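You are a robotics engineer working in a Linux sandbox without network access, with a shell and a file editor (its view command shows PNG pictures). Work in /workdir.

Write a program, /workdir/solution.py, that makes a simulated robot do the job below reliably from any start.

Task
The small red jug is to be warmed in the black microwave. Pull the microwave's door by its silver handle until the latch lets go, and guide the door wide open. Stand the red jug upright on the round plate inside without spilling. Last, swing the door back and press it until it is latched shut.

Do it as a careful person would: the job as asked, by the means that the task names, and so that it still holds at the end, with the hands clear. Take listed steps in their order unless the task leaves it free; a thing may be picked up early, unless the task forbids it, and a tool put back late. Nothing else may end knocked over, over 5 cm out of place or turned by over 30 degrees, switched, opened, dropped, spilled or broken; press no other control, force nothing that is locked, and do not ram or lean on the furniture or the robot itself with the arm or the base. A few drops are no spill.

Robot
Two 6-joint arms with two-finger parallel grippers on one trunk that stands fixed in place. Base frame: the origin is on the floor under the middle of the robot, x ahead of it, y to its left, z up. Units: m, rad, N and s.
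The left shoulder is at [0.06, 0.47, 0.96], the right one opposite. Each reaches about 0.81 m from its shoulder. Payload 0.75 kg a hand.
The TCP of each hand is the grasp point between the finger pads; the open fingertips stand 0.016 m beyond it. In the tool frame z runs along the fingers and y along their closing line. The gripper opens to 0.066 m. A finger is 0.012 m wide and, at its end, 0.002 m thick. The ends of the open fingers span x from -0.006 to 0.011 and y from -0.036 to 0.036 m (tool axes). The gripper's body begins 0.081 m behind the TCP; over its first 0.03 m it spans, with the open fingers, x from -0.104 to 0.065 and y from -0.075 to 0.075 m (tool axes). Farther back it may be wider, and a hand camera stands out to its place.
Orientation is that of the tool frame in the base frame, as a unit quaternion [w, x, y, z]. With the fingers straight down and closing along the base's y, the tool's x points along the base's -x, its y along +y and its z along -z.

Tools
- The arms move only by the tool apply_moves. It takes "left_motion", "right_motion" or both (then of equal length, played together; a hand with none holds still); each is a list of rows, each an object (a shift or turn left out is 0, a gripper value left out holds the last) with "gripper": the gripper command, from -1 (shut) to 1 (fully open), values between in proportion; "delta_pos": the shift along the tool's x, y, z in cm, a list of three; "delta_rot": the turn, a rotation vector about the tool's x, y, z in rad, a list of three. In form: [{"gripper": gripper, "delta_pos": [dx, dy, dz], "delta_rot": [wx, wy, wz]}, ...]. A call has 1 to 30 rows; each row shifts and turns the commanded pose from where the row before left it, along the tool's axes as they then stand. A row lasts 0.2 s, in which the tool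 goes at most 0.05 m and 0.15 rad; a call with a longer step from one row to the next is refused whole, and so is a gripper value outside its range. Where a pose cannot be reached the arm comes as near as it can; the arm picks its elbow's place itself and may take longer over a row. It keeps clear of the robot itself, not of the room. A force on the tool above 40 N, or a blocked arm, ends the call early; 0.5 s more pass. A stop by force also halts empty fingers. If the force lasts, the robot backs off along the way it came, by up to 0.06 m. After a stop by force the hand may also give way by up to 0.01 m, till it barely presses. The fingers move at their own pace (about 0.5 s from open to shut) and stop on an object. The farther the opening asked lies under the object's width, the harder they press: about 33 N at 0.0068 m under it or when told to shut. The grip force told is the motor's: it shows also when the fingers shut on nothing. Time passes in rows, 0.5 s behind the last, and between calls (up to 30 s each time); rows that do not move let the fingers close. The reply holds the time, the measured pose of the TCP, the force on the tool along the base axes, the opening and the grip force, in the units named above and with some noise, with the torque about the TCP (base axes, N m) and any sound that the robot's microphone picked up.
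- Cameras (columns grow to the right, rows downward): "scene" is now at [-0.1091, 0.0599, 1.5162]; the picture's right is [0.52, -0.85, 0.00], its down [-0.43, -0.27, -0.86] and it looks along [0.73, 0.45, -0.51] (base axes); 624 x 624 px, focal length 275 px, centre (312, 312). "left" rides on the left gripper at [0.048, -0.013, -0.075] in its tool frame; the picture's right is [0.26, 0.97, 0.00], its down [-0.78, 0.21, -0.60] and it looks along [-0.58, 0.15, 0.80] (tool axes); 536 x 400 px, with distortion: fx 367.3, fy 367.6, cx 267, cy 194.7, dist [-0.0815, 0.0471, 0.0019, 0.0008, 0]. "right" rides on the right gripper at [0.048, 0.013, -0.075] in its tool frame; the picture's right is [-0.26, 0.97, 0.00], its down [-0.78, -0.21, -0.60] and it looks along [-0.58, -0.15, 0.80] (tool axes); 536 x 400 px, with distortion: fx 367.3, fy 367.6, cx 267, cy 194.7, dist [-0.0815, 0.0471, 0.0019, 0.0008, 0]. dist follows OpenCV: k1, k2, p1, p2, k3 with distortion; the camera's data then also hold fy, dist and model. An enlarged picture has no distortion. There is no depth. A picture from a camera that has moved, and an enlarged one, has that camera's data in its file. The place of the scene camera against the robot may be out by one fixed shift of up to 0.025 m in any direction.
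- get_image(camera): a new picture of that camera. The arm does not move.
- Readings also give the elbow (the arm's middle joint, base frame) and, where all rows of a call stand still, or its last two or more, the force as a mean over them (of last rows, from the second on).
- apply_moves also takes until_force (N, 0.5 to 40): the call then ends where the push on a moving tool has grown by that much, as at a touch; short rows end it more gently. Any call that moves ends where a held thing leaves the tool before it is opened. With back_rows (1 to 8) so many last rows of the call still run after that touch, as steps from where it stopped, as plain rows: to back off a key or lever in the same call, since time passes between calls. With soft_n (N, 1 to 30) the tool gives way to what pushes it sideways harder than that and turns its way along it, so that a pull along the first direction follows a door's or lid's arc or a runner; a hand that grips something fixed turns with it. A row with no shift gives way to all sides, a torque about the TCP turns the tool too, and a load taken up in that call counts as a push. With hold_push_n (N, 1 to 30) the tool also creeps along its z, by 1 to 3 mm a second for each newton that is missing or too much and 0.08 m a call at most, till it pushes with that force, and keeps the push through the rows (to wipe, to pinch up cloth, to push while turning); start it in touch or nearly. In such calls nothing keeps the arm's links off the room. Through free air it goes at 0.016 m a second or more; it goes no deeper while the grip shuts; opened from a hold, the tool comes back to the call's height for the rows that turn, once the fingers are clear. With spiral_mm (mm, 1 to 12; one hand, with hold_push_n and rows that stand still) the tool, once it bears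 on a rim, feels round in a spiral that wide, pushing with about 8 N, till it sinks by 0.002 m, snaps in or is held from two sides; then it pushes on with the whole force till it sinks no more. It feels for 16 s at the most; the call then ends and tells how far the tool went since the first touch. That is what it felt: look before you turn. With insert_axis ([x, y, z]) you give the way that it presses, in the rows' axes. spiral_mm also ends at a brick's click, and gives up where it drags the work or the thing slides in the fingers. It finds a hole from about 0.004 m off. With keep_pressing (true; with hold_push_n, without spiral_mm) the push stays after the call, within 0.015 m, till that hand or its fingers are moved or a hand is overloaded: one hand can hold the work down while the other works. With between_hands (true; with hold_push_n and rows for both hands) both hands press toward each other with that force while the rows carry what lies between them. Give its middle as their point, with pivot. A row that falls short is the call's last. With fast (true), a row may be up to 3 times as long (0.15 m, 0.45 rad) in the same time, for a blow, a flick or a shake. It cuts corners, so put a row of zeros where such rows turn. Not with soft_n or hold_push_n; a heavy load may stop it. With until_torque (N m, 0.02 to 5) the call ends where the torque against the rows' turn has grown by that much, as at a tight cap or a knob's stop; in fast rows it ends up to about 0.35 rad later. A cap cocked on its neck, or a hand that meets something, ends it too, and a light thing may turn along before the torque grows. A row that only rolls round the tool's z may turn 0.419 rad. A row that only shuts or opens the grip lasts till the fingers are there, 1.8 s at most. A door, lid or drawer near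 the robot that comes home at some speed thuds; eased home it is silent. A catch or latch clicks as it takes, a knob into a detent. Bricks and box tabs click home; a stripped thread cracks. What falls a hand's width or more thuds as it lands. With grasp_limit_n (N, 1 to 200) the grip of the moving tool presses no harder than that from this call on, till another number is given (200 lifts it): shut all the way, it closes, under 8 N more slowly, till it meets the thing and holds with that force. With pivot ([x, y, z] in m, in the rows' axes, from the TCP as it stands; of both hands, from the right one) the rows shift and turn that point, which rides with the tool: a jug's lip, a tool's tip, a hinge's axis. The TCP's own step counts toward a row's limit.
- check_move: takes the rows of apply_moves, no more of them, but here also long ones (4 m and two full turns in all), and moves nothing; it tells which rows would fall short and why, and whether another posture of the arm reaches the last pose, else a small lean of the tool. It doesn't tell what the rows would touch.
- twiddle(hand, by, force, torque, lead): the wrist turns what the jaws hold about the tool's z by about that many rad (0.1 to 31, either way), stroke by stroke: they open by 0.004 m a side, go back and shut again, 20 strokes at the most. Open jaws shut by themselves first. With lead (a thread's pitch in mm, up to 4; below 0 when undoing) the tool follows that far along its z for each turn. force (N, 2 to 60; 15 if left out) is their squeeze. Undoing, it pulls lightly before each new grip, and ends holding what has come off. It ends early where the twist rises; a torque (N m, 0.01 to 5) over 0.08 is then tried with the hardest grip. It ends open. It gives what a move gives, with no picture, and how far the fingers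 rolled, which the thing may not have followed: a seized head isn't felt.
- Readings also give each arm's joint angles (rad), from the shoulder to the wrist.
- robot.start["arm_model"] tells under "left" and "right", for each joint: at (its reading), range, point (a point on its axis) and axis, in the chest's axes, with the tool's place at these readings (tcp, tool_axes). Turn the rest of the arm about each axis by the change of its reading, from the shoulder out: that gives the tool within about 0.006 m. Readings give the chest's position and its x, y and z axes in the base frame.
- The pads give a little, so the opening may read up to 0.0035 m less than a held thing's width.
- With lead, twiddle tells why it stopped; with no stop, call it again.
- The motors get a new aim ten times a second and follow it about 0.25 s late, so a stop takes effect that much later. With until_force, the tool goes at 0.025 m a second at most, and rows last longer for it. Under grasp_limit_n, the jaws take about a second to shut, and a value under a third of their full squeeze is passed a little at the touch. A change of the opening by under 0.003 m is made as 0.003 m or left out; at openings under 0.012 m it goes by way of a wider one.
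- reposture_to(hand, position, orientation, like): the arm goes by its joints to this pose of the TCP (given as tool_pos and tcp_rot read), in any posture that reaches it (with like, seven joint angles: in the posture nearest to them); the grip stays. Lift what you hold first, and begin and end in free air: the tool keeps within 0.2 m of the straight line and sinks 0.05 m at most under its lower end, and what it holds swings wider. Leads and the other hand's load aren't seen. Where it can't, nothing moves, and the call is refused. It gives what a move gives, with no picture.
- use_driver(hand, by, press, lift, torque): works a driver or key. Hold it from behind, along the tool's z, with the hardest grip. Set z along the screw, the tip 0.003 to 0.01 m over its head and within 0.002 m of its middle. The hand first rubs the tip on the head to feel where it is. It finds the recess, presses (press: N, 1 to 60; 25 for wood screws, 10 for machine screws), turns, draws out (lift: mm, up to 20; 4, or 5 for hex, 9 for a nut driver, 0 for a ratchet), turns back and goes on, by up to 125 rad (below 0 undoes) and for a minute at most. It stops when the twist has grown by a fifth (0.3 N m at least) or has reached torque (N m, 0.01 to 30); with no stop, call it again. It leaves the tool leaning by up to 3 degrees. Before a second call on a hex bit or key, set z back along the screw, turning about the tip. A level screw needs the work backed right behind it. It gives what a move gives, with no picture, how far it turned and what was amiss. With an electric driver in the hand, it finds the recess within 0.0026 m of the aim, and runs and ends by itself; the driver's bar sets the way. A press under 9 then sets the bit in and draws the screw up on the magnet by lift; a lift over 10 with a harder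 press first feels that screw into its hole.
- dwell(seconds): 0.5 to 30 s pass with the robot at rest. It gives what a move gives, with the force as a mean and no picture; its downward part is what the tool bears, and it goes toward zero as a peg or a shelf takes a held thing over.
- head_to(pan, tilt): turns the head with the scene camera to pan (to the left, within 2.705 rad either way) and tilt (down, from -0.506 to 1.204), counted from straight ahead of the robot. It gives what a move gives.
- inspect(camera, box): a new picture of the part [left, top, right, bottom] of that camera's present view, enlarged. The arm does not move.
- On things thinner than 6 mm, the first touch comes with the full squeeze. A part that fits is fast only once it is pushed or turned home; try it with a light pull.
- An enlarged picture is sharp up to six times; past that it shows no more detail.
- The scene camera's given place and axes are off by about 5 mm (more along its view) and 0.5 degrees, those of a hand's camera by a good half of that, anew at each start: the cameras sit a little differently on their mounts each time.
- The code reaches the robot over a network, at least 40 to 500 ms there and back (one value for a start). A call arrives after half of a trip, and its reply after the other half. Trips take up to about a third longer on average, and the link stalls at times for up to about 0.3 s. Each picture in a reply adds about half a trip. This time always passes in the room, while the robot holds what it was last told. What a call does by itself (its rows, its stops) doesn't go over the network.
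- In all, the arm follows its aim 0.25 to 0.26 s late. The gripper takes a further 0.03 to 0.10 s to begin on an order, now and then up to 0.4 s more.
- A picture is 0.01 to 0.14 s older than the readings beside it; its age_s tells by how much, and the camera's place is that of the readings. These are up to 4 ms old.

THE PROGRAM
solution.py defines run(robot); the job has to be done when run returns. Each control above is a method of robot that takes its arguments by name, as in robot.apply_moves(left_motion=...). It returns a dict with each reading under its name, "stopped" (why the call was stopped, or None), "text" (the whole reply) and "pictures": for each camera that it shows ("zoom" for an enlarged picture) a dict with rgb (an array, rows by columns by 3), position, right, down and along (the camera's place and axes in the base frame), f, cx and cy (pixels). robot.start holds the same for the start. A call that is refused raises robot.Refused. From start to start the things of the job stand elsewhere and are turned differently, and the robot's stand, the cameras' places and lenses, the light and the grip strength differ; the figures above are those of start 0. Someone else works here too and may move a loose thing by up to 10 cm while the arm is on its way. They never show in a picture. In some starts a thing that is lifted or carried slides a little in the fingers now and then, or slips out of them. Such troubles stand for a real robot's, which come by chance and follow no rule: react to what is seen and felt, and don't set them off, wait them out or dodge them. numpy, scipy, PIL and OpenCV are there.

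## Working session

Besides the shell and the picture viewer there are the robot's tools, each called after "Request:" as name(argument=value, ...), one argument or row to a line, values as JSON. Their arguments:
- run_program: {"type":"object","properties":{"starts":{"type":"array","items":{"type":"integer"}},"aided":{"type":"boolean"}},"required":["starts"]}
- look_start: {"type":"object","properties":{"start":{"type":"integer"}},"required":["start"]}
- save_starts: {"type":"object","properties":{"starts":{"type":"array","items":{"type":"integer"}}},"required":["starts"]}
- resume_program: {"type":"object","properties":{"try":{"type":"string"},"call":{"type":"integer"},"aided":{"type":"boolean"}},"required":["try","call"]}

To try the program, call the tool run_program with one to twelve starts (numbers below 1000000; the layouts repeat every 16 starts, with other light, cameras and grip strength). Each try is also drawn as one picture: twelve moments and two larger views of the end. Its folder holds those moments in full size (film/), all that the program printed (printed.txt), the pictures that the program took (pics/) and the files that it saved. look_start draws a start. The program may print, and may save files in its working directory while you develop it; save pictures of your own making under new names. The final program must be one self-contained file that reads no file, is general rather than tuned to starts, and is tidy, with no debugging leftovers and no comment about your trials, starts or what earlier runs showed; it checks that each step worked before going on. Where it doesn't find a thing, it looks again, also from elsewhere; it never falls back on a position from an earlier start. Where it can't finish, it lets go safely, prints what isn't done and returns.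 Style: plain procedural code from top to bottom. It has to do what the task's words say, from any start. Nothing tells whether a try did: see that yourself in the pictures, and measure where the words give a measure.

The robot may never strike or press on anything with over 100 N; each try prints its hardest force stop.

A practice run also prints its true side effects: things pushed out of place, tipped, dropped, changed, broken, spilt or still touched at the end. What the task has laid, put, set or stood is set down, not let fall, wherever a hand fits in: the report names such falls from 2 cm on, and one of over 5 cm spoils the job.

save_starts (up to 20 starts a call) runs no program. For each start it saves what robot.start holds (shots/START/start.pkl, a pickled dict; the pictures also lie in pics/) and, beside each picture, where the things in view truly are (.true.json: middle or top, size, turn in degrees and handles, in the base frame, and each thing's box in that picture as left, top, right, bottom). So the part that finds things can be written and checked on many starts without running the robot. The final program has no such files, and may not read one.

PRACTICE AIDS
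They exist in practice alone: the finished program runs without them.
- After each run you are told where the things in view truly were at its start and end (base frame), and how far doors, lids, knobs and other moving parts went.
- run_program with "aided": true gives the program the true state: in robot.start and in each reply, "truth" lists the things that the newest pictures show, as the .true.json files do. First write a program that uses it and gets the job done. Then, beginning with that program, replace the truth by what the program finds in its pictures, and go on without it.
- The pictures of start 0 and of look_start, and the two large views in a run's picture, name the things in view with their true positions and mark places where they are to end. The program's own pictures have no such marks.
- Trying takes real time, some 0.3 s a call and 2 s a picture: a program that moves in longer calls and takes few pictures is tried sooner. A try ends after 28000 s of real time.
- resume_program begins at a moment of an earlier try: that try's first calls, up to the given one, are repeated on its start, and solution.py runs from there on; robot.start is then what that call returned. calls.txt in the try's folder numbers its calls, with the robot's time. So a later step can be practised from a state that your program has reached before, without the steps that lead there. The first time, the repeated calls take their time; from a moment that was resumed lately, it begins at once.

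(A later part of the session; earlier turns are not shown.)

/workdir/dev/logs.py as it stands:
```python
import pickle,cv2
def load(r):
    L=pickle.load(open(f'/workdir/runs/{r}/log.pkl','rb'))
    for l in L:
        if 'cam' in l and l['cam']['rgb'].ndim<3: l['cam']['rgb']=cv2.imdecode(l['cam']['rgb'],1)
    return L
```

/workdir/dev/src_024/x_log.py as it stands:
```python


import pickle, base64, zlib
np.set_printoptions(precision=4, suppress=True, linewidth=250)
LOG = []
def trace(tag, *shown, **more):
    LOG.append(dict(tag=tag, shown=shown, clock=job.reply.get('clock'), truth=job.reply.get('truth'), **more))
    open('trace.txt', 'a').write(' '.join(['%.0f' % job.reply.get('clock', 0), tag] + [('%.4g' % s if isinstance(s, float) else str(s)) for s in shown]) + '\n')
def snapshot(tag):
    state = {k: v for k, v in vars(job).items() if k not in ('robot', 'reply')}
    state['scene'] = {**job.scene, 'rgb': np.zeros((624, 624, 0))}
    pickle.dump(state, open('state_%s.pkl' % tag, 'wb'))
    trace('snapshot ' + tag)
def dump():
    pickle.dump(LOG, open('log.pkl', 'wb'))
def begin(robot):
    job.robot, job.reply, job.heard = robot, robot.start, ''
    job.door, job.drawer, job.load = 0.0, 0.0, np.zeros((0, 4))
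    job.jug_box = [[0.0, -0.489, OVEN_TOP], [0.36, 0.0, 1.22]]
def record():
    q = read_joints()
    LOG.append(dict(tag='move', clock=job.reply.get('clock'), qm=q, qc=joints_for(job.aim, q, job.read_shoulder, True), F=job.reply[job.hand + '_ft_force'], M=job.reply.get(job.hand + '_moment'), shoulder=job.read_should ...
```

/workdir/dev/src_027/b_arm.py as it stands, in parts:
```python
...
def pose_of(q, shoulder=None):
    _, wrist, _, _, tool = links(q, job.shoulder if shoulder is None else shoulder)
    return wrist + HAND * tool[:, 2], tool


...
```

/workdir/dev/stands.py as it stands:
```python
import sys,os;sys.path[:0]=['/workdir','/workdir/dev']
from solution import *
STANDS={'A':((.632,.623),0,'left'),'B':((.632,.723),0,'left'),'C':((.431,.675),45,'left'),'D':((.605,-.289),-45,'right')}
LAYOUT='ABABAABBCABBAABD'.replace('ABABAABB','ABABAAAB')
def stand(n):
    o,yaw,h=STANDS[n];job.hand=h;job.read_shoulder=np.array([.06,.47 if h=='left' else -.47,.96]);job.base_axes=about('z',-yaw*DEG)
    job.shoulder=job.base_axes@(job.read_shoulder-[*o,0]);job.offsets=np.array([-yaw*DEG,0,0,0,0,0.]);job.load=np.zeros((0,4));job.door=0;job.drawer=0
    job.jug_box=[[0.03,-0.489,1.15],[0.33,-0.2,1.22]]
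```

View /workdir/m.png

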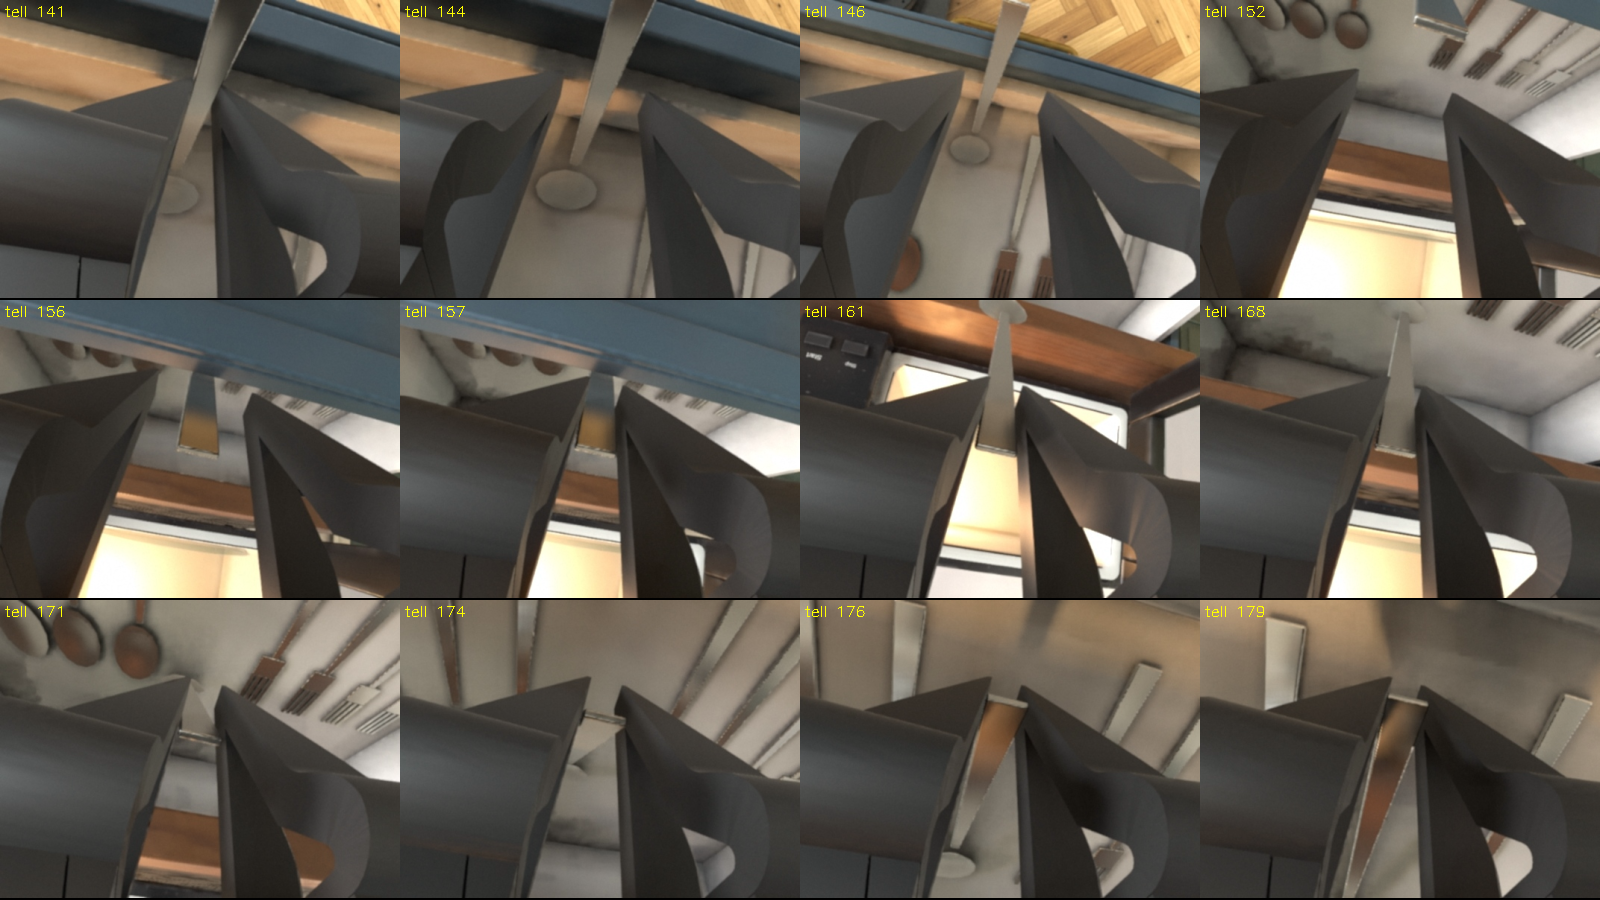

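```bash
cd /workdir; for r in 54 58 62 51 55 59 48; do echo == $r; grep -E "^[0-9]+ (pull |on pull|slid|cut.*40 N)" runs/027_start$r/trace.txt | cut -c1-125; done; cd dev; python3 - <<'E'
from logs import load
import numpy as np
from stands import *
np.set_printoptions(precision=3,suppress=True,linewidth=200)
L=load('027_start54');on=0
for l in L:
    if l['tag']=='on pull': on+=1
    if on==2 and l['tag']=='move':
        print(round(l['clock']),l['w'],pose_of(l['goal'],l['shoulder'])[0],pose_of(l['qm'],l['shoulder'])[0],l['F'],l['qm'][3:5])
        if l['w'][0]>.02: break
E
```

```text
== 54
74 pull 0.5215422 [-0.2554  0.9475]
90 on pull (0.0073, 33.2) [0.0008 0.0016 0.0011]
95 slid 0.004 0.2265 (0.0075, 33.3) [25.4, -1.2, -15.8] 
96 slid 0.008 0.2306 (0.0075, 33.4) [25.1, -0.5, -16.4] 
97 slid 0.012 0.2343 (0.0075, 32.9) [23.5, 2.8, -14.9] 
102 pull 0.4011996 [-0.8293  1.5299]
258 cut stopped in row 24 (left hand): the force on the tool passed its limit at 40 N (the readings are from after the stop);
329 pull 0.4038137 [-0.9465  0.1088]
341 on pull (0.007, 33.1) [ 0.0006  0.0012 -0.0003]
346 slid 0.004 0.0006647 (0.0065, 33.0) [-23.5, 3.9, 14.5] 
347 slid 0.008 -0.002652 (0.0062, 33.0) [-23.8, 4.9, 14.6] 
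348 cut stopped in row 1 (left hand): the force on the tool passed its limit at 40 N (the readings are from after the stop); 
349 slid 0.012 -0.005018 (0.0062, 32.8) [-2.7, 0.0, 11.4] heard: click
355 pull 0.51806074 [0.6488 5.889 ]
360 cut None ["left hand out of reach, approached as far as the arm can: row 15 (row 15: the arm can't take that pose from th
== 58
65 pull 0.49927852 [0.6291 0.54  ]
80 on pull (0.0077, 25.6) [-0.0007  0.0007  0.    ]
85 slid 0.004 0.2289 (0.0077, 25.9) [21.2, 2.3, -14.7] 
86 slid 0.008 0.2331 (0.0077, 26.0) [20.1, 0.0, -15.0] 
91 pull 0.3670244 [0.5454 1.973 ]
334 pull 0.36677164 [ 0.5451 -0.0362]
346 on pull (0.0074, 26.0) [0.0006 0.0001 0.0008]
351 slid 0.004 0.001618 (0.0066, 26.0) [-19.4, -2.4, 11.6] 
352 slid 0.008 -0.002651 (0.0066, 25.5) [-17.9, -1.8, 12.2] heard: click
353 slid 0.012 -0.005128 (0.0062, 26.0) [-23.4, -0.7, 14.5] heard: click
354 slid 0.016 -0.007499 (0.0056, 25.8) [-24.5, -1.5, 15.2] heard: click
354 slid 0.02 -0.01028 (0.005, 25.8) [-26.2, -1.7, 14.1] heard: click
360 pull 0.49577606 [ 3.0253 10.8422]
== 62
80 pull 0.51180017 [0.6059 0.9881]
95 on pull (0.0067, 22.9) [0.0015 0.     0.0002]
100 slid 0.004 0.2243 (0.0076, 23.1) [24.0, 1.0, -18.9] 
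102 slid 0.008 0.2294 (0.0076, 23.0) [21.5, -1.3, -18.4] 
103 slid 0.012 0.2322 (0.0076, 23.2) [23.6, -0.7, -20.2] 
109 pull 0.41172525 [-0.475   1.1962]
382 pull 0.4118721 [-0.5334 -0.017 ]
395 on pull (0.0064, 22.7) [ 0.0008 -0.0001 -0.0012]
400 slid 0.004 0.002768 (0.0053, 23.1) [-22.4, -3.8, 14.6] 
401 slid 0.008 -0.0008638 (0.0053, 23.4) [-22.7, -2.8, 14.4] 
402 slid 0.012 -0.005001 (0.0053, 23.0) [-23.5, -2.7, 13.4] 
403 slid 0.016 -0.007815 (0.0053, 23.4) [-26.0, -3.4, 15.7] heard: click
404 slid 0.02 -0.01031 (0.0045, 22.4) [-27.2, -4.4, 13.9] heard: click
411 pull 0.512164 [ 3.9467 11.2702]
== 51
75 pull 0.50515205 [-0.5079  0.9477]
88 on pull (0.0074, 24.3) [ 0.0007 -0.0009  0.0014]
92 slid 0.004 0.2235 (0.0076, 23.7) [30.1, -4.0, -21.9] 
93 slid 0.008 0.2281 (0.0076, 24.1) [26.9, -3.0, -19.6] 
94 slid 0.012 0.2311 (0.0076, 24.0) [29.8, -2.8, -21.8] 
100 pull 0.4177656 [-1.6747  1.1386]
149 pull 0.41539615 [-1.6257  0.0327]
160 on pull (0.0071, 23.7) [0.0016 0.0003 0.0007]
165 slid 0.004 0.01117 (0.0028, 23.6) [-30.6, -0.7, 13.5] 
166 slid 0.008 0.007537 (0.0025, 24.1) [-31.0, -1.1, 14.4] 
167 slid 0.012 0.002815 (0.0025, 23.6) [-30.9, -0.1, 12.9] 
168 slid 0.016 -0.000625 (0.0025, 23.9) [-30.4, -1.3, 13.7] 
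169 slid 0.02 -0.004761 (0.0025, 24.5) [-30.0, -0.4, 12.2] 
174 pull 0.47347006 [ 2.6872 20.0617]
188 on pull (0.0074, 24.0) [0.0012 0.0009 0.0013]
190 slid 0.004 0.00414 (0.0053, 23.8) [-27.2, -0.5, 16.7] 
191 slid 0.008 0.00161 (0.0046, 24.2) [-28.6, -0.3, 15.1] 
192 slid 0.012 -0.001182 (0.0041, 24.2) [-29.9, -0.4, 14.5] 
193 slid 0.016 -0.003925 (0.0035, 23.9) [-30.8, 0.1, 13.4] 
193 slid 0.02 -0.008939 (0.0035, 24.0) [-29.7, 0.8, 14.9] 
199 pull 0.46333915 [10.8028 16.0301]
208 on pull (0.0074, 24.1) [0.0011 0.001  0.0013]
209 slid 0.004 0.001698 (0.0064, 23.7) [-26.8, 0.0, 15.2] 
210 slid 0.008 -0.001387 (0.0055, 24.0) [-26.4, 0.3, 16.1] 
211 slid 0.012 -0.003704 (0.0051, 24.0) [-28.6, 0.9, 15.1] 
212 slid 0.016 -0.006525 (0.0044, 24.8) [-27.5, 1.1, 15.2] 
213 slid 0.02 -0.01016 (0.0037, 24.5) [-30.0, 0.6, 14.8] 
== 55
72 pull 0.49777186 [-0.336  0.422]
84 on pull (0.0069, 33.3) [ 0.0012  0.0014 -0.0002]
89 cut stopped in row 4 (left hand): the force on the tool passed its limit at 40 N (the readings are from after the stop); t
90 slid 0.004 0.2136 (0.0076, 33.2) [0.1, 0.2, 6.0] 
96 pull 0.41954598 [-0.7237  0.7923]
103 on pull (0.0067, 32.8) [ 0.0016 -0.     -0.0007]
104 cut stopped in row 2 (left hand): the force on the tool passed its limit at 40 N (the readings are from after the stop); 
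106 cut stopped in row 4 (left hand): the force on the tool passed its limit at 40 N (the readings are from after the stop); 
107 slid 0.004 0.2232 (0.0069, 32.5) [-0.2, 1.7, 3.4] 
113 pull 0.40512258 [-0.7944  1.2937]
181 cut None ["left hand out of reach, approached as far as the arm can: row 8 (row 8: the arm can't take that pose from this
279 cut stopped in row 23 (left hand): the force on the tool passed its limit at 40 N (the readings are from after the stop);
346 pull 0.40726876 [-0.7207  0.0851]
355 on pull (0.0069, 33.6) [ 0.0016 -0.0002 -0.0002]
360 slid 0.004 0.003142 (0.0057, 33.1) [-24.5, -0.2, 16.4] 
361 slid 0.008 -0.002053 (0.0057, 32.9) [-26.5, 2.2, 15.6] 
362 slid 0.012 -0.005257 (0.0055, 32.9) [-26.0, 0.7, 17.0] heard: click
363 slid 0.016 -0.008362 (0.0053, 33.0) [-28.1, -0.3, 18.0] heard: click
364 slid 0.02 -0.01097 (0.0046, 32.9) [-29.4, 1.8, 17.3] heard: click
370 pull 0.48000968 [ 7.0147 11.4087]
== 59
68 pull 0.5106433 [0.0646 0.889 ]
83 on pull (0.007, 33.2) [0.0001 0.0008 0.0006]
87 cut stopped in row 13 (left hand): the force on the tool passed its limit at 40 N (the readings are from after the stop); 
89 cut stopped in row 5 (left hand): the force on the tool passed its limit at 40 N (the readings are from after the stop); t
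90 slid 0.004 0.1644 (0.0075, 33.3) [-0.2, -0.1, 6.5] 
96 pull 0.47457695 [-1.7683 -1.6343]
104 on pull (0.007, 32.5) [-0.0007  0.0009  0.0006]
107 slid 0.004 0.2262 (0.0072, 33.3) [29.0, -8.4, -23.4] 
108 slid 0.008 0.2298 (0.0072, 33.2) [29.2, -6.5, -23.2] 
109 slid 0.012 0.2337 (0.0072, 33.3) [29.3, -7.9, -25.1] 
114 pull 0.44307163 [-2.5196 -0.8747]
129 cut stopped in row 6 (left hand): the held thing left the tool; the commanded pose is now the measured one ['stops so far
156 cut stopped in row 20 (left hand): the held thing left the tool; the commanded pose is now the measured one ['stops so fa
178 pull 0.44068283 [-2.2315 -0.0003]
187 on pull (0.0068, 32.9) [-0.0003  0.0003 -0.0009]
191 slid 0.004 0.00179 (0.0059, 32.7) [-28.2, 0.0, 17.6] 
192 slid 0.008 -0.001799 (0.0059, 32.7) [-28.7, 2.4, 16.0] 
193 slid 0.012 -0.004975 (0.0059, 32.9) [-29.1, 0.7, 19.0] heard: click
194 slid 0.016 -0.007456 (0.0052, 32.8) [-34.7, 1.7, 16.1] heard: click
194 slid 0.02 -0.0105 (0.0044, 33.0) [-33.2, 2.1, 17.6] heard: click
201 pull 0.48987964 [ 5.3494 11.1788]
== 48
74 pull 0.4889454 [-1.0887  0.4186]
85 on pull (0.007, 32.2) [ 0.002  -0.0005  0.0005]
90 slid 0.004 0.2289 (0.0074, 32.1) [20.6, -0.7, -21.8] 
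91 slid 0.008 0.2332 (0.0074, 32.2) [19.7, -1.1, -18.8] 
96 pull 0.38233203 [-0.993   1.1806]
325 pull 0.38095894 [-0.8448  0.0792]
336 on pull (0.007, 32.5) [ 0.0016  0.0001 -0.0001]
341 slid 0.004 0.000892 (0.0061, 32.5) [-17.4, 3.1, 13.3] heard: thud
342 slid 0.008 -0.002743 (0.0061, 32.2) [-18.1, 1.8, 14.2] heard: thud
342 slid 0.012 -0.005966 (0.0064, 32.3) [-22.1, 4.6, 15.2] heard: thudheard: click
343 slid 0.016 -0.009075 (0.0058, 31.7) [-23.7, 2.8, 15.7] heard: thudheard: click
344 slid 0.02 -0.01118 (0.0051, 31.8) [-25.5, 4.8, 15.2] heard: thudheard: click
350 pull 0.48798996 [-1.125  11.4228]
344 (0.0065, 32.9) [0.529 0.398 0.744] [0.523 0.4   0.741] [-25.8, 5.1, 15.9] [-0.012 -0.43 ]
346 (0.0065, 33.0) [0.553 0.398 0.744] [0.548 0.4   0.741] [-23.5, 3.9, 14.5] [-0.005 -0.499]
347 (0.0062, 33.0) [0.557 0.398 0.744] [0.552 0.4   0.741] [-23.8, 4.9, 14.6] [-0.022 -0.506]
350 (0.0062, 33.2) [0.554 0.4   0.741] [0.554 0.4   0.741] [4.5, 0.4, -4.7] [-0.013 -0.515]
351 (0.0304, 0.0) [0.554 0.4   0.741] [0.554 0.4   0.741] [6.8, 0.1, -6.4] [-0.013 -0.516]
```

```bash
cd /workdir; cat b.sh rs.sh; ls -la dev/src; wc -l dev/src/*.py
```

```text
#!/bin/bash
cd /workdir/dev/src; /workdir/mk.sh $(ls [a-w]_*.py) x_log.py $1
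#!/bin/bash
# rs.sh RUN TAG runfile : build a resume program with the embedded state; prints the call number
cd /workdir; python3 - "$@" <<'P'
import sys,base64,zlib,re
r,tag=sys.argv[1:3]
b=base64.b64encode(zlib.compress(open(f'runs/{r}/state_{tag}.pkl','rb').read())).decode()
open('dev/src/y_state.py','w').write(f'''
def restore(robot):
    begin(robot)
    vars(job).update(pickle.loads(zlib.decompress(base64.b64decode("{b}"))))
''')
t=[float(l.split()[0]) for l in open(f'runs/{r}/trace.txt') if 'snapshot '+tag in l][-1]
print([l.strip() for l in open(f'runs/{r}/calls.txt') if re.match(r'\d+ [\d.]+ s',l) and abs(float(l.split()[1])-t)<2])
P
cd dev/src; /workdir/mk.sh $(ls [a-w]_*.py) x_log.py y_state.py $3
total 148
drwxr-xr-x 2 agent agent 4096 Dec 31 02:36 .
drwxr-xr-x 6 agent agent 4096 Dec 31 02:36 ..
-rw-r--r-- 1 agent agent 1137 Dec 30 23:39 a_head.py
-rw-r--r-- 1 agent agent 4494 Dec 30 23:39 b_arm.py
-rw-r--r-- 1 agent agent 4105 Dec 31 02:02 c_room.py
-rw-r--r-- 1 agent agent 8093 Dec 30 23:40 d_move.py
-rw-r--r-- 1 agent agent  881 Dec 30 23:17 e10.py
-rw-r--r-- 1 agent agent  540 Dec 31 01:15 e11.py
-rw-r--r-- 1 agent agent  397 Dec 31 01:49 e12.py
-rw-r--r-- 1 agent agent  126 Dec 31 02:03 e13.py
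-rw-r--r-- 1 agent agent 2485 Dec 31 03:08 e14.py
-rw-r--r-- 1 agent agent 1485 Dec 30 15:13 e9.py
-rw-r--r-- 1 agent agent 4837 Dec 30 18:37 e_see.py
-rw-r--r-- 1 agent agent 8886 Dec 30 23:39 f_oven.py
-rw-r--r-- 1 agent agent 3802 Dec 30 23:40 g_door.py
-rw-r--r-- 1 agent agent 7138 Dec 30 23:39 h_findjug.py
-rw-r--r-- 1 agent agent 6557 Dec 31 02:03 i_carry.py
-rw-r--r-- 1 agent agent 2603 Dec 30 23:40 j_drawer.py
-rw-r--r-- 1 agent agent 8888 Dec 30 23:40 k_spoon.py
-rw-r--r-- 1 agent agent 2227 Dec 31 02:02 m_run.py
-rw-r--r-- 1 agent agent  577 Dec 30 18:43 r1.py
-rw-r--r-- 1 agent agent  637 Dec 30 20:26 r2.py
-rw-r--r-- 1 agent agent  954 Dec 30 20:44 r3.py
-rw-r--r-- 1 agent agent   75 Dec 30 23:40 r4.py
-rw-r--r-- 1 agent agent 1652 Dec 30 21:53 r5.py
-rw-r--r-- 1 agent agent 1485 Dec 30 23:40 x_log.py
-rw-r--r-- 1 agent agent 2248 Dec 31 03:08 y_state.py
   43 dev/src/a_head.py
  102 dev/src/b_arm.py
   70 dev/src/c_room.py
  198 dev/src/d_move.py
   20 dev/src/e10.py
   14 dev/src/e11.py
   12 dev/src/e12.py
    7 dev/src/e13.py
   56 dev/src/e14.py
   24 dev/src/e9.py
   99 dev/src/e_see.py
  170 dev/src/f_oven.py
   92 dev/src/g_door.py
  140 dev/src/h_findjug.py
  138 dev/src/i_carry.py
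   53 dev/src/j_drawer.py
  202 dev/src/k_spoon.py
   65 dev/src/m_run.py
   15 dev/src/r1.py
   19 dev/src/r2.py
   21 dev/src/r3.py
    5 dev/src/r4.py
   35 dev/src/r5.py
   26 dev/src/x_log.py
    4 dev/src/y_state.py
 1630 total
```

```bash
cd /workdir/dev/src; cat a_head.py b_arm.py c_room.py d_move.py
```

```text
"""Open the microwave, stand the red jug on its plate and latch the door again.

Places are given in the oven's frame: the origin is on the floor under the door's hinge, x points
into the oven, y to its left and z up. A pose is a pair of the TCP's place and the tool's axes.
"""
from contextlib import suppress
from types import SimpleNamespace

import cv2
import numpy as np
from scipy.optimize import least_squares, minimize
from scipy.spatial.transform import Rotation

DEG = np.pi / 180
X, Y, Z = np.eye(3)
job = SimpleNamespace()


def require(holds, trouble):
    if not holds:
        raise RuntimeError(trouble)


def about(axis, angle):
    c, s = np.cos(angle), np.sin(angle)
    if axis == 'x':
        return np.array([[1, 0, 0], [0, c, -s], [0, s, c]])
    if axis == 'y':
        return np.array([[c, 0, s], [0, 1, 0], [-s, 0, c]])
    return np.array([[c, -s, 0], [s, c, 0], [0, 0, 1]])


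def wrap(angle):
    return (angle + np.pi) % (2 * np.pi) - np.pi


def heading(yaw):
    return np.array([np.cos(yaw), np.sin(yaw), 0.0])


def turn_between(axes, other):
    return Rotation.from_matrix(axes.T @ other).as_rotvec()


# ---------------------------------------------------------------- the arm's geometry

UPPER_ARM, FOREARM, HAND, ELBOW_SET = 0.3059, 0.3, 0.2, 0.1974
FINGERTIP = 0.016
LONGEST = 0.6045
JOINT_LOW = np.array([-2.95, -1.75, 0.3, -2.95, -1.75, -2.95])
JOINT_HIGH = np.array([2.95, 1.17, 3.0, 2.95, 2.12, 2.95])
LEVEL = np.array([[0.0, 0, 1], [0, 1, 0], [-1, 0, 0]])


def facing(yaw, pitch, roll=0.0):
    """Tool axes for fingers that point along yaw and downward by pitch."""
    return about('z', yaw) @ about('y', pitch) @ LEVEL @ about('z', roll)


def bearing(point):
    return np.arctan2(point[1] - job.shoulder[1], point[0] - job.shoulder[0])


def distance(point):
    return np.hypot(point[0] - job.shoulder[0], point[1] - job.shoulder[1])


def span(pose):
    """How far the wrist is from the shoulder."""
    return np.linalg.norm(pose[0] - HAND * pose[1][:, 2] - job.shoulder)


def links(q, shoulder):
    """The elbow, the wrist, and the axes of the waist, the rolled forearm and the tool."""
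    waist = about('z', q[0])
    elbow = shoulder + UPPER_ARM * waist @ about('y', q[1] + ELBOW_SET - np.pi / 2)[:, 0]
    forearm = waist @ about('y', q[1] + q[2] - np.pi / 2) @ about('x', q[3])
    tool = forearm @ about('y', q[4]) @ about('x', q[5]) @ LEVEL
    return elbow, elbow + FOREARM * forearm[:, 0], waist, forearm, tool


def pose_of(q, shoulder=None):
    _, wrist, _, _, tool = links(q, job.shoulder if shoulder is None else shoulder)
    return wrist + HAND * tool[:, 2], tool


def joints_for(pose, near, shoulder, damped):
    """Joint angles for a pose. Damped, the forearm is kept from spinning at a straight wrist."""
    place, axes = pose
    along = axes[:, 2]
    for _ in range(3 if damped else 1):
        wrist = place - HAND * along - shoulder
        far = np.clip(np.linalg.norm(wrist), 0.03, UPPER_ARM + FOREARM - 1e-4)
        rise = np.arctan2(wrist[2], np.hypot(wrist[0], wrist[1]))
        upper = rise + np.arccos((UPPER_ARM ** 2 + far ** 2 - FOREARM ** 2) / (2 * UPPER_ARM * far))
        fore = rise - np.arccos((FOREARM ** 2 + far ** 2 - UPPER_ARM ** 2) / (2 * FOREARM * far))
        waist = near[0] + wrap(np.arctan2(wrist[1], wrist[0]) - near[0])
        frame = about('z', waist) @ about('y', -fore)
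        z = frame.T @ axes[:, 2]
        share = min(1.0, (z[1] ** 2 + z[2] ** 2) / 0.03) if damped else 1.0
        roll = near[3] + share * wrap(2 * (np.arctan2(z[1], -z[2]) - near[3])) / 2
        if np.hypot(z[1], z[2]) < 1e-4:
            roll = near[3]
        pitch = np.arctan2(z[1] * np.sin(roll) - z[2] * np.cos(roll), z[0])
        frame = frame @ about('x', roll) @ about('y', pitch)
        along = frame[:, 0]
        if share == 1.0:
            break
    twist = np.arctan2(frame[:, 2] @ axes[:, 1], frame[:, 1] @ axes[:, 1])
    lift = np.pi / 2 - ELBOW_SET - upper
    return np.array([waist, lift, np.pi / 2 - lift - fore, roll, pitch, near[5] + wrap(twist - near[5])])


def solve(pose, near=None):
    """Joint angles that reach the pose, going on from near if it is given; None if there are none."""
    if span(pose) > LONGEST:
        return None
    q = joints_for(pose, job.offsets if near is None else near, job.shoulder, near is not None)
    return q if np.all((JOINT_LOW < q - job.offsets) & (q - job.offsets < JOINT_HIGH)) else None


def joint_path(start, poses):
    """Joint angles along straight lines through the poses; None where the arm can't follow."""
    path, (place, axes) = [start], pose_of(start)
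    for end, end_axes in poses:
        turn = turn_between(axes, end_axes)
        count = int(max(np.linalg.norm(end - place) / 0.01, np.linalg.norm(turn) / 0.04)) + 1
        for share in np.arange(1, count + 1) / count:
            pose = place + share * (end - place), axes @ Rotation.from_rotvec(share * turn).as_matrix()
            path.append(solve(pose, path[-1]))
            if path[-1] is None or np.abs(path[-1] - path[-2]).max() > 0.5:
                return None
        place, axes = end, end_axes
    return path


def joint_ramp(*stops):
    """Joint angles from stop to stop. The forearm rolls only while the wrist is bent."""
    path = [stops[0]]
    for start, end in zip(stops, stops[1:]):
        ramp = np.linspace(start, end, int(np.abs(end - start).max() / 0.025) + 2)[1:]
        bent = np.cumsum(np.clip(np.abs(ramp[:, 4]) - 0.25, 0.001, 0.3))
        ramp[:, 3::2] = start[3::2] + np.outer(bent / bent[-1], (end - start)[3::2])
        path.extend(ramp)
    return path


# ---------------------------------------------------------------- the room

COUNTER_TOP, OVEN_TOP = 0.86, 1.15
PLATE = np.array([0.194, -0.195, 0.912])
FURNITURE = np.array([[[-0.06, -2.5, 0.0], [0.6, 0.06, COUNTER_TOP]],       # sideboard
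                      [[0.028, -0.4, 0.8], [0.4, 0.0, PLATE[2]]],           # the oven's floor
                      [[0.028, -0.4, 1.127], [0.4, 0.0, OVEN_TOP]],         # roof
                      [[0.028, -0.025, 0.8], [0.4, 0.0, OVEN_TOP]],         # left wall
                      [[0.0, -0.489, 0.8], [0.4, -0.368, OVEN_TOP]],        # right wall
                      [[-0.02, -0.452, 0.995], [0.0, -0.41, 1.04]],         # dial
                      [[0.04, -0.95, 0.8], [0.4, -0.58, 1.12]],             # rice cooker
                      [[0.2, -2.5, 1.42], [0.6, 0.1, 2.0]]])                # shelves
DOOR = np.array([[[0.0, -0.374, 0.872], [0.028, 0.0, OVEN_TOP]],            # leaf
                 [[-0.045, -0.354, 0.915], [0.0, -0.34, 1.105]]])           # handle
NOWHERE = np.zeros((2, 3))
PLATFORM = np.array([[[-1.0, -0.75, 0.0], [0.21, 0.75, 0.83]]])             # in the base frame
FOOT = np.array([[[-0.06, -0.06, -0.15], [0.06, 0.06, 0.08]]])              # round the shoulder
HAND_BALLS = np.array([[0.0, -0.06, -0.096, 0.023], [0.0, 0.0, -0.1, 0.032], [0.0, 0.06, -0.096, 0.023],
                       [0.046, -0.01, -0.082, 0.019], [0.046, 0.01, -0.082, 0.019],
                       [-0.077, 0.0, -0.112, 0.03], [-0.042, 0.0, -0.135, 0.022],
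                       [0.0, 0.0, -0.15, 0.035], [0.0, 0.0, -0.2, 0.04]])
FINGER_BALLS = np.array([[0.002, 0.002, 0.01, 0.006], [0.0, 0.007, -0.012, 0.009],
                         [0.0, 0.012, -0.036, 0.014], [0.0, 0.016, -0.062, 0.018]])


def balls(q, opening):
    """Centres and radii of balls that cover the arm; those of the two fingers come first."""
    elbow, wrist, waist, _, tool = links(q, job.shoulder)
    upper_arm = 0.3 * waist @ about('y', q[1])[:, 2]
    finger = FINGER_BALLS + [0, opening / 2, 0, 0]
    hand = np.vstack([finger, finger * [1, -1, 1, 1], HAND_BALLS, job.load])
    share = np.linspace(0, 1, 7)[:, None]
    centres = np.vstack([wrist + (hand[:, :3] + HAND * Z) @ tool.T, elbow + share * (wrist - elbow),
                         job.shoulder + share[2:] * upper_arm])
    return centres, np.r_[hand[:, 3], 0.045, [0.035] * 6, [0.025] * 4, 0.04]


def gap(points, boxes):
    beyond = np.maximum(boxes[:, 0] - points[:, None], points[:, None] - boxes[:, 1])
    return (np.linalg.norm(np.maximum(beyond, 0), axis=2) + np.minimum(beyond.max(2), 0)).min(1)


def clearance(q, opening=0.066, door=DOOR, angle=None, jug=True):
    centres, radii = balls(q, opening)
    drawer = [[-0.09 - job.drawer, -0.45, 0.68], [0.0, -0.01, 0.815]]
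    gaps = np.minimum.reduce([gap(centres, np.array([*FURNITURE, drawer, job.jug_box if jug else NOWHERE])),
                              gap(centres @ about('z', -(job.door if angle is None else angle)), door),
                              gap((centres - job.shoulder) @ job.base_axes + job.read_shoulder, PLATFORM)])
    own_foot = gap(centres[:-12] - job.shoulder, FOOT) - radii[:-12]
    return min((gaps - radii).min(), own_foot.min())


def route(goal):
    """The shortest of many joint paths to the goal that keeps clear of the room."""
    start, dice = job.q, np.random.default_rng(0)
    need = min(0.025, clearance(start) - 0.004, clearance(goal) - 0.004)
    weight = np.array([1.5, 1.5, 1.0, 0.3, 0.6, 0.2])

    def posture(like):
        return like * [1, 0, 0, 1, 0, 1] + dice.uniform([-0.4, -1.0, 0.7, 0, 0.3, 0], [0.4, 0.4, 2.4, 0, 2.0, 0])

    ways = [[start, goal]] + [[start, posture((start + goal) / 2), goal] for _ in range(150)]
    ways += [[start, posture(start), posture(goal), goal] for _ in range(600)]
    for way in sorted(ways, key=lambda stops: np.linalg.norm(np.diff(stops, axis=0) * weight, axis=1).sum()):
        path = joint_ramp(*way)
        if all(clearance(q) > need for q in path[::9] + path):
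            return path
    require(False, 'there is no free way for the arm')

# ---------------------------------------------------------------- moving

def read_pose(reply):
    w, x, y, z = reply[job.hand + '_tcp_rot']
    return np.array(reply[job.hand + '_tool_pos']), Rotation.from_quat([x, y, z, w]).as_matrix()


def read_joints():
    """The joint angles as the motors read them, sharpened by the steadier reading of the pose."""
    mirror = -1 if job.hand == 'left' else 1
    rough = np.delete(job.reply[job.hand + '_joint angles'], 2) * [mirror, 1, 1, mirror, 1, mirror]
    return joints_for(read_pose(job.reply), rough, job.read_shoulder, True)


def true_pose():
    return pose_of(read_joints() + job.offsets)


def holds(narrowest, widest):
    return narrowest < job.reply[job.hand + '_width'] < widest and job.reply[job.hand + '_grip_force'] > 6


def start_afresh():
    """Rows go on from the commanded pose, which isn't told. Set it to where the hand is."""
    job.aim, job.q, job.slip = read_pose(job.reply), read_joints() + job.offsets, np.zeros(6)
    pose = {'position': job.reply[job.hand + '_tool_pos'], 'orientation': job.reply[job.hand + '_tcp_rot']}
    with suppress(job.robot.Refused):
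        job.reply = job.robot.reposture_to(hand=job.hand, like=job.reply[job.hand + '_joint angles'], **pose)
        trace('afresh', job.reply['stopped'], read_joints() + job.offsets - job.q)


def send(rows):
    """One call of the arm. False if it was cut short."""
    job.reply = job.robot.apply_moves(**{job.hand + '_motion': rows})
    job.heard += ''.join(line for line in job.reply['text'].splitlines() if line.startswith('heard'))
    job.stopped = job.reply['stopped']
    if job.stopped or 'out of reach' in job.reply['text']:
        trace('cut', job.reply['stopped'], [l for l in job.reply['text'].splitlines() if 'reach' in l or 'stop' in l], len(rows), job.q, read_joints() + job.offsets)
        start_afresh()
        return False
    record()
    return True


def friction_lead(q):
    """How far the command has to lie from q for the joints to stand there, by how they last moved."""
    lever = distance(links(q, job.shoulder)[1])
    friction = np.array([0.15, 0.44 + 1.5 * lever, 0.43, 0.2, 0.2, 0.2])
    sag = np.array([0, 3.2 * lever - 0.5, 0.3, 0, 0, 0])
    return (job.slip * friction - sag) * DEG + ((1 + job.slip) * job.trim[0] + (1 - job.slip) * job.trim[1]) / 2


def rows_along(path, pace):
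    """The rows that take the command along a joint path, pace metres a row and finer at a straight wrist."""
    steps = []
    for before, q in zip(path, path[1:]):
        job.slip = np.clip(job.slip + (q - before) / 0.003, -1, 1)
        steps.append(q - job.offsets + friction_lead(q))
    poses = [pose_of(q, job.read_shoulder) for q in steps]
    rows, last = [], joints_for(job.aim, path[0] - job.offsets, job.read_shoulder, True)

    def size(k):
        turning = 0.05 if last[4] * steps[k][4] < 0.01 else 0.25
        return max(np.linalg.norm(poses[k][0] - job.aim[0]) / pace, np.abs(steps[k] - last)[:3].max() / turning,
                   np.linalg.norm(turn_between(job.aim[1], poses[k][1])) / min(0.14, 4 * pace),
                   np.abs(steps[k] - last)[3:].max() / 0.25)

    for k, (place, axes) in enumerate(poses):
        if k + 1 < len(poses) and size(k + 1) <= 1:
            continue
        count = int(size(k)) + 1
        shift, turn = (place - job.aim[0]) / count, turn_between(job.aim[1], axes) / count
        for part in range(count):
            now = job.aim[1] @ Rotation.from_rotvec(part * turn).as_matrix()
            rows.append({'delta_pos': (100 * shift @ now).tolist(), 'delta_rot': turn.tolist()})
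        job.aim, last = (place, axes), steps[k]
    return rows


def follow(path, pace=0.03, opening=None):
    """Drive along a joint path, taking it up again where the arm falls short. False if the arm was stopped."""
    for _ in range(3):
        rows, job.q = rows_along(path, pace), path[-1]
        if opening is not None:
            rows[0]['gripper'] = opening / 0.033 - 1
        if all(send(rows[k:k + 30]) for k in range(0, len(rows), 30)):
            return True
        if job.stopped:
            break
        ahead = min(np.abs(np.array(path) - job.q)[:, [0, 1, 2, 4]].sum(1).argmin() + 6, len(path) - 1)
        path = joint_ramp(job.q, path[ahead]) + path[ahead + 1:]
    return False


def settle(within=0.0015):
    """Trim the command until the hand stands where the last move meant it to. False if it is held up."""
    place, axes = pose_of(job.q)
    for attempt in range(8):
        now, now_axes = true_pose()
        miss = max(np.linalg.norm(now - place), np.linalg.norm(turn_between(now_axes, axes)) / 6)
        if miss < within + 0.0004 * attempt:
            trace('settle', attempt, 1000 * miss, np.degrees(job.trim).round(2).tolist())
            return True
        error = job.q - read_joints() - job.offsets
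        error += error[3] * max(1 - 2 * abs(job.q[4]), 0) * np.array([0, 0, 0, -1, 0, 1])
        shares = np.array([1 + job.slip, 1 - job.slip]) / 2
        job.trim = np.clip(job.trim + shares * np.clip(error, -0.012, 0.012), -0.025, 0.025)
        job.slip = np.where(np.abs(error) > 0.001, np.sign(error), job.slip)
        if not follow([job.q, job.q], 0.008):
            break
    trace('unsettled', attempt, 1000 * miss, np.degrees(job.trim).round(2).tolist())
    job.trim = np.zeros((2, 6))
    return False


def travel(pose, opening=None):
    """Go to a pose through free air."""
    goal = solve(pose)
    require(goal is not None, 'a pose is out of reach')
    require(any(follow(route(goal), 0.04, opening) for _ in range(3)), 'the arm was stopped on its way')


def glide(*poses, pace=0.02, opening=None):
    """Go along straight lines through the poses. False if the arm was stopped."""
    path = joint_path(job.q, poses)
    require(path is not None, "the arm can't follow a line")
    return follow(path, pace, opening)


def reach(*poses, **options):
    return glide(*poses, **options) and settle()


def carry(poses, pace):
    """Glide through the poses from the nearest one on, and once more if the arm is stopped."""
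    for _ in range(2):
        nearest = np.argmin([np.linalg.norm(place - pose_of(job.q)[0]) for place, _ in poses])
        if glide(*poses[nearest:], pace=pace):
            return True
    return False


def touch_down(pose, above):
    """Lower the hand, from that far above the pose, till it follows no more.

    The higher it stalls, the farther the command goes on before that is taken for a touch.
    """
    glide(moved(pose, above * Z), pace=0.01)
    for height in np.arange(above, -0.011, -0.003) - 0.003:
        before = true_pose()[0][2] - pose[0][2]
        glide(moved(pose, height * Z), pace=0.004)
        now = true_pose()[0][2] - pose[0][2]
        trace('down', 1000 * height, 1000 * (true_pose()[0] - pose[0]), job.reply[job.hand + '_ft_force'])
        if before - now < 0.001 and now - height > 0.0025 + np.clip(now, 0, 0.012):
            break


def hold(points, radii):
    """Count balls round these points as part of the hand."""
    place, axes = true_pose()
    job.load = np.c_[(np.reshape(points, (-1, 3)) - place) @ axes, radii]


def grip(opening):
    send([{'gripper': opening / 0.033 - 1}])


def shut_on(narrowest, widest):
    grip(0.0)
    return holds(narrowest, widest)


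def let_go(opening):
    """Stop pressing or pulling, and open the fingers. Gives the hand's pose."""
    job.q, job.slip = read_joints() + job.offsets, np.zeros(6)
    follow([job.q, job.q])
    grip(opening)
    hold([], [])
    return pose_of(job.q)


def moved(pose, shift):
    return pose[0] + shift, pose[1]


def backed(pose, length):
    return moved(pose, -length * pose[1][:, 2])


def in_plane(place, pitch):
    """The pose at a place with the fingers pointing straight away from the shoulder."""
    return place, facing(bearing(place), pitch)


def plane_line(places, pitch):
    return [in_plane(place, pitch) for start, end in zip(places, places[1:])
            for place in np.linspace(start, end, int(np.linalg.norm(end - start) / 0.02) + 2)[1:]]
```

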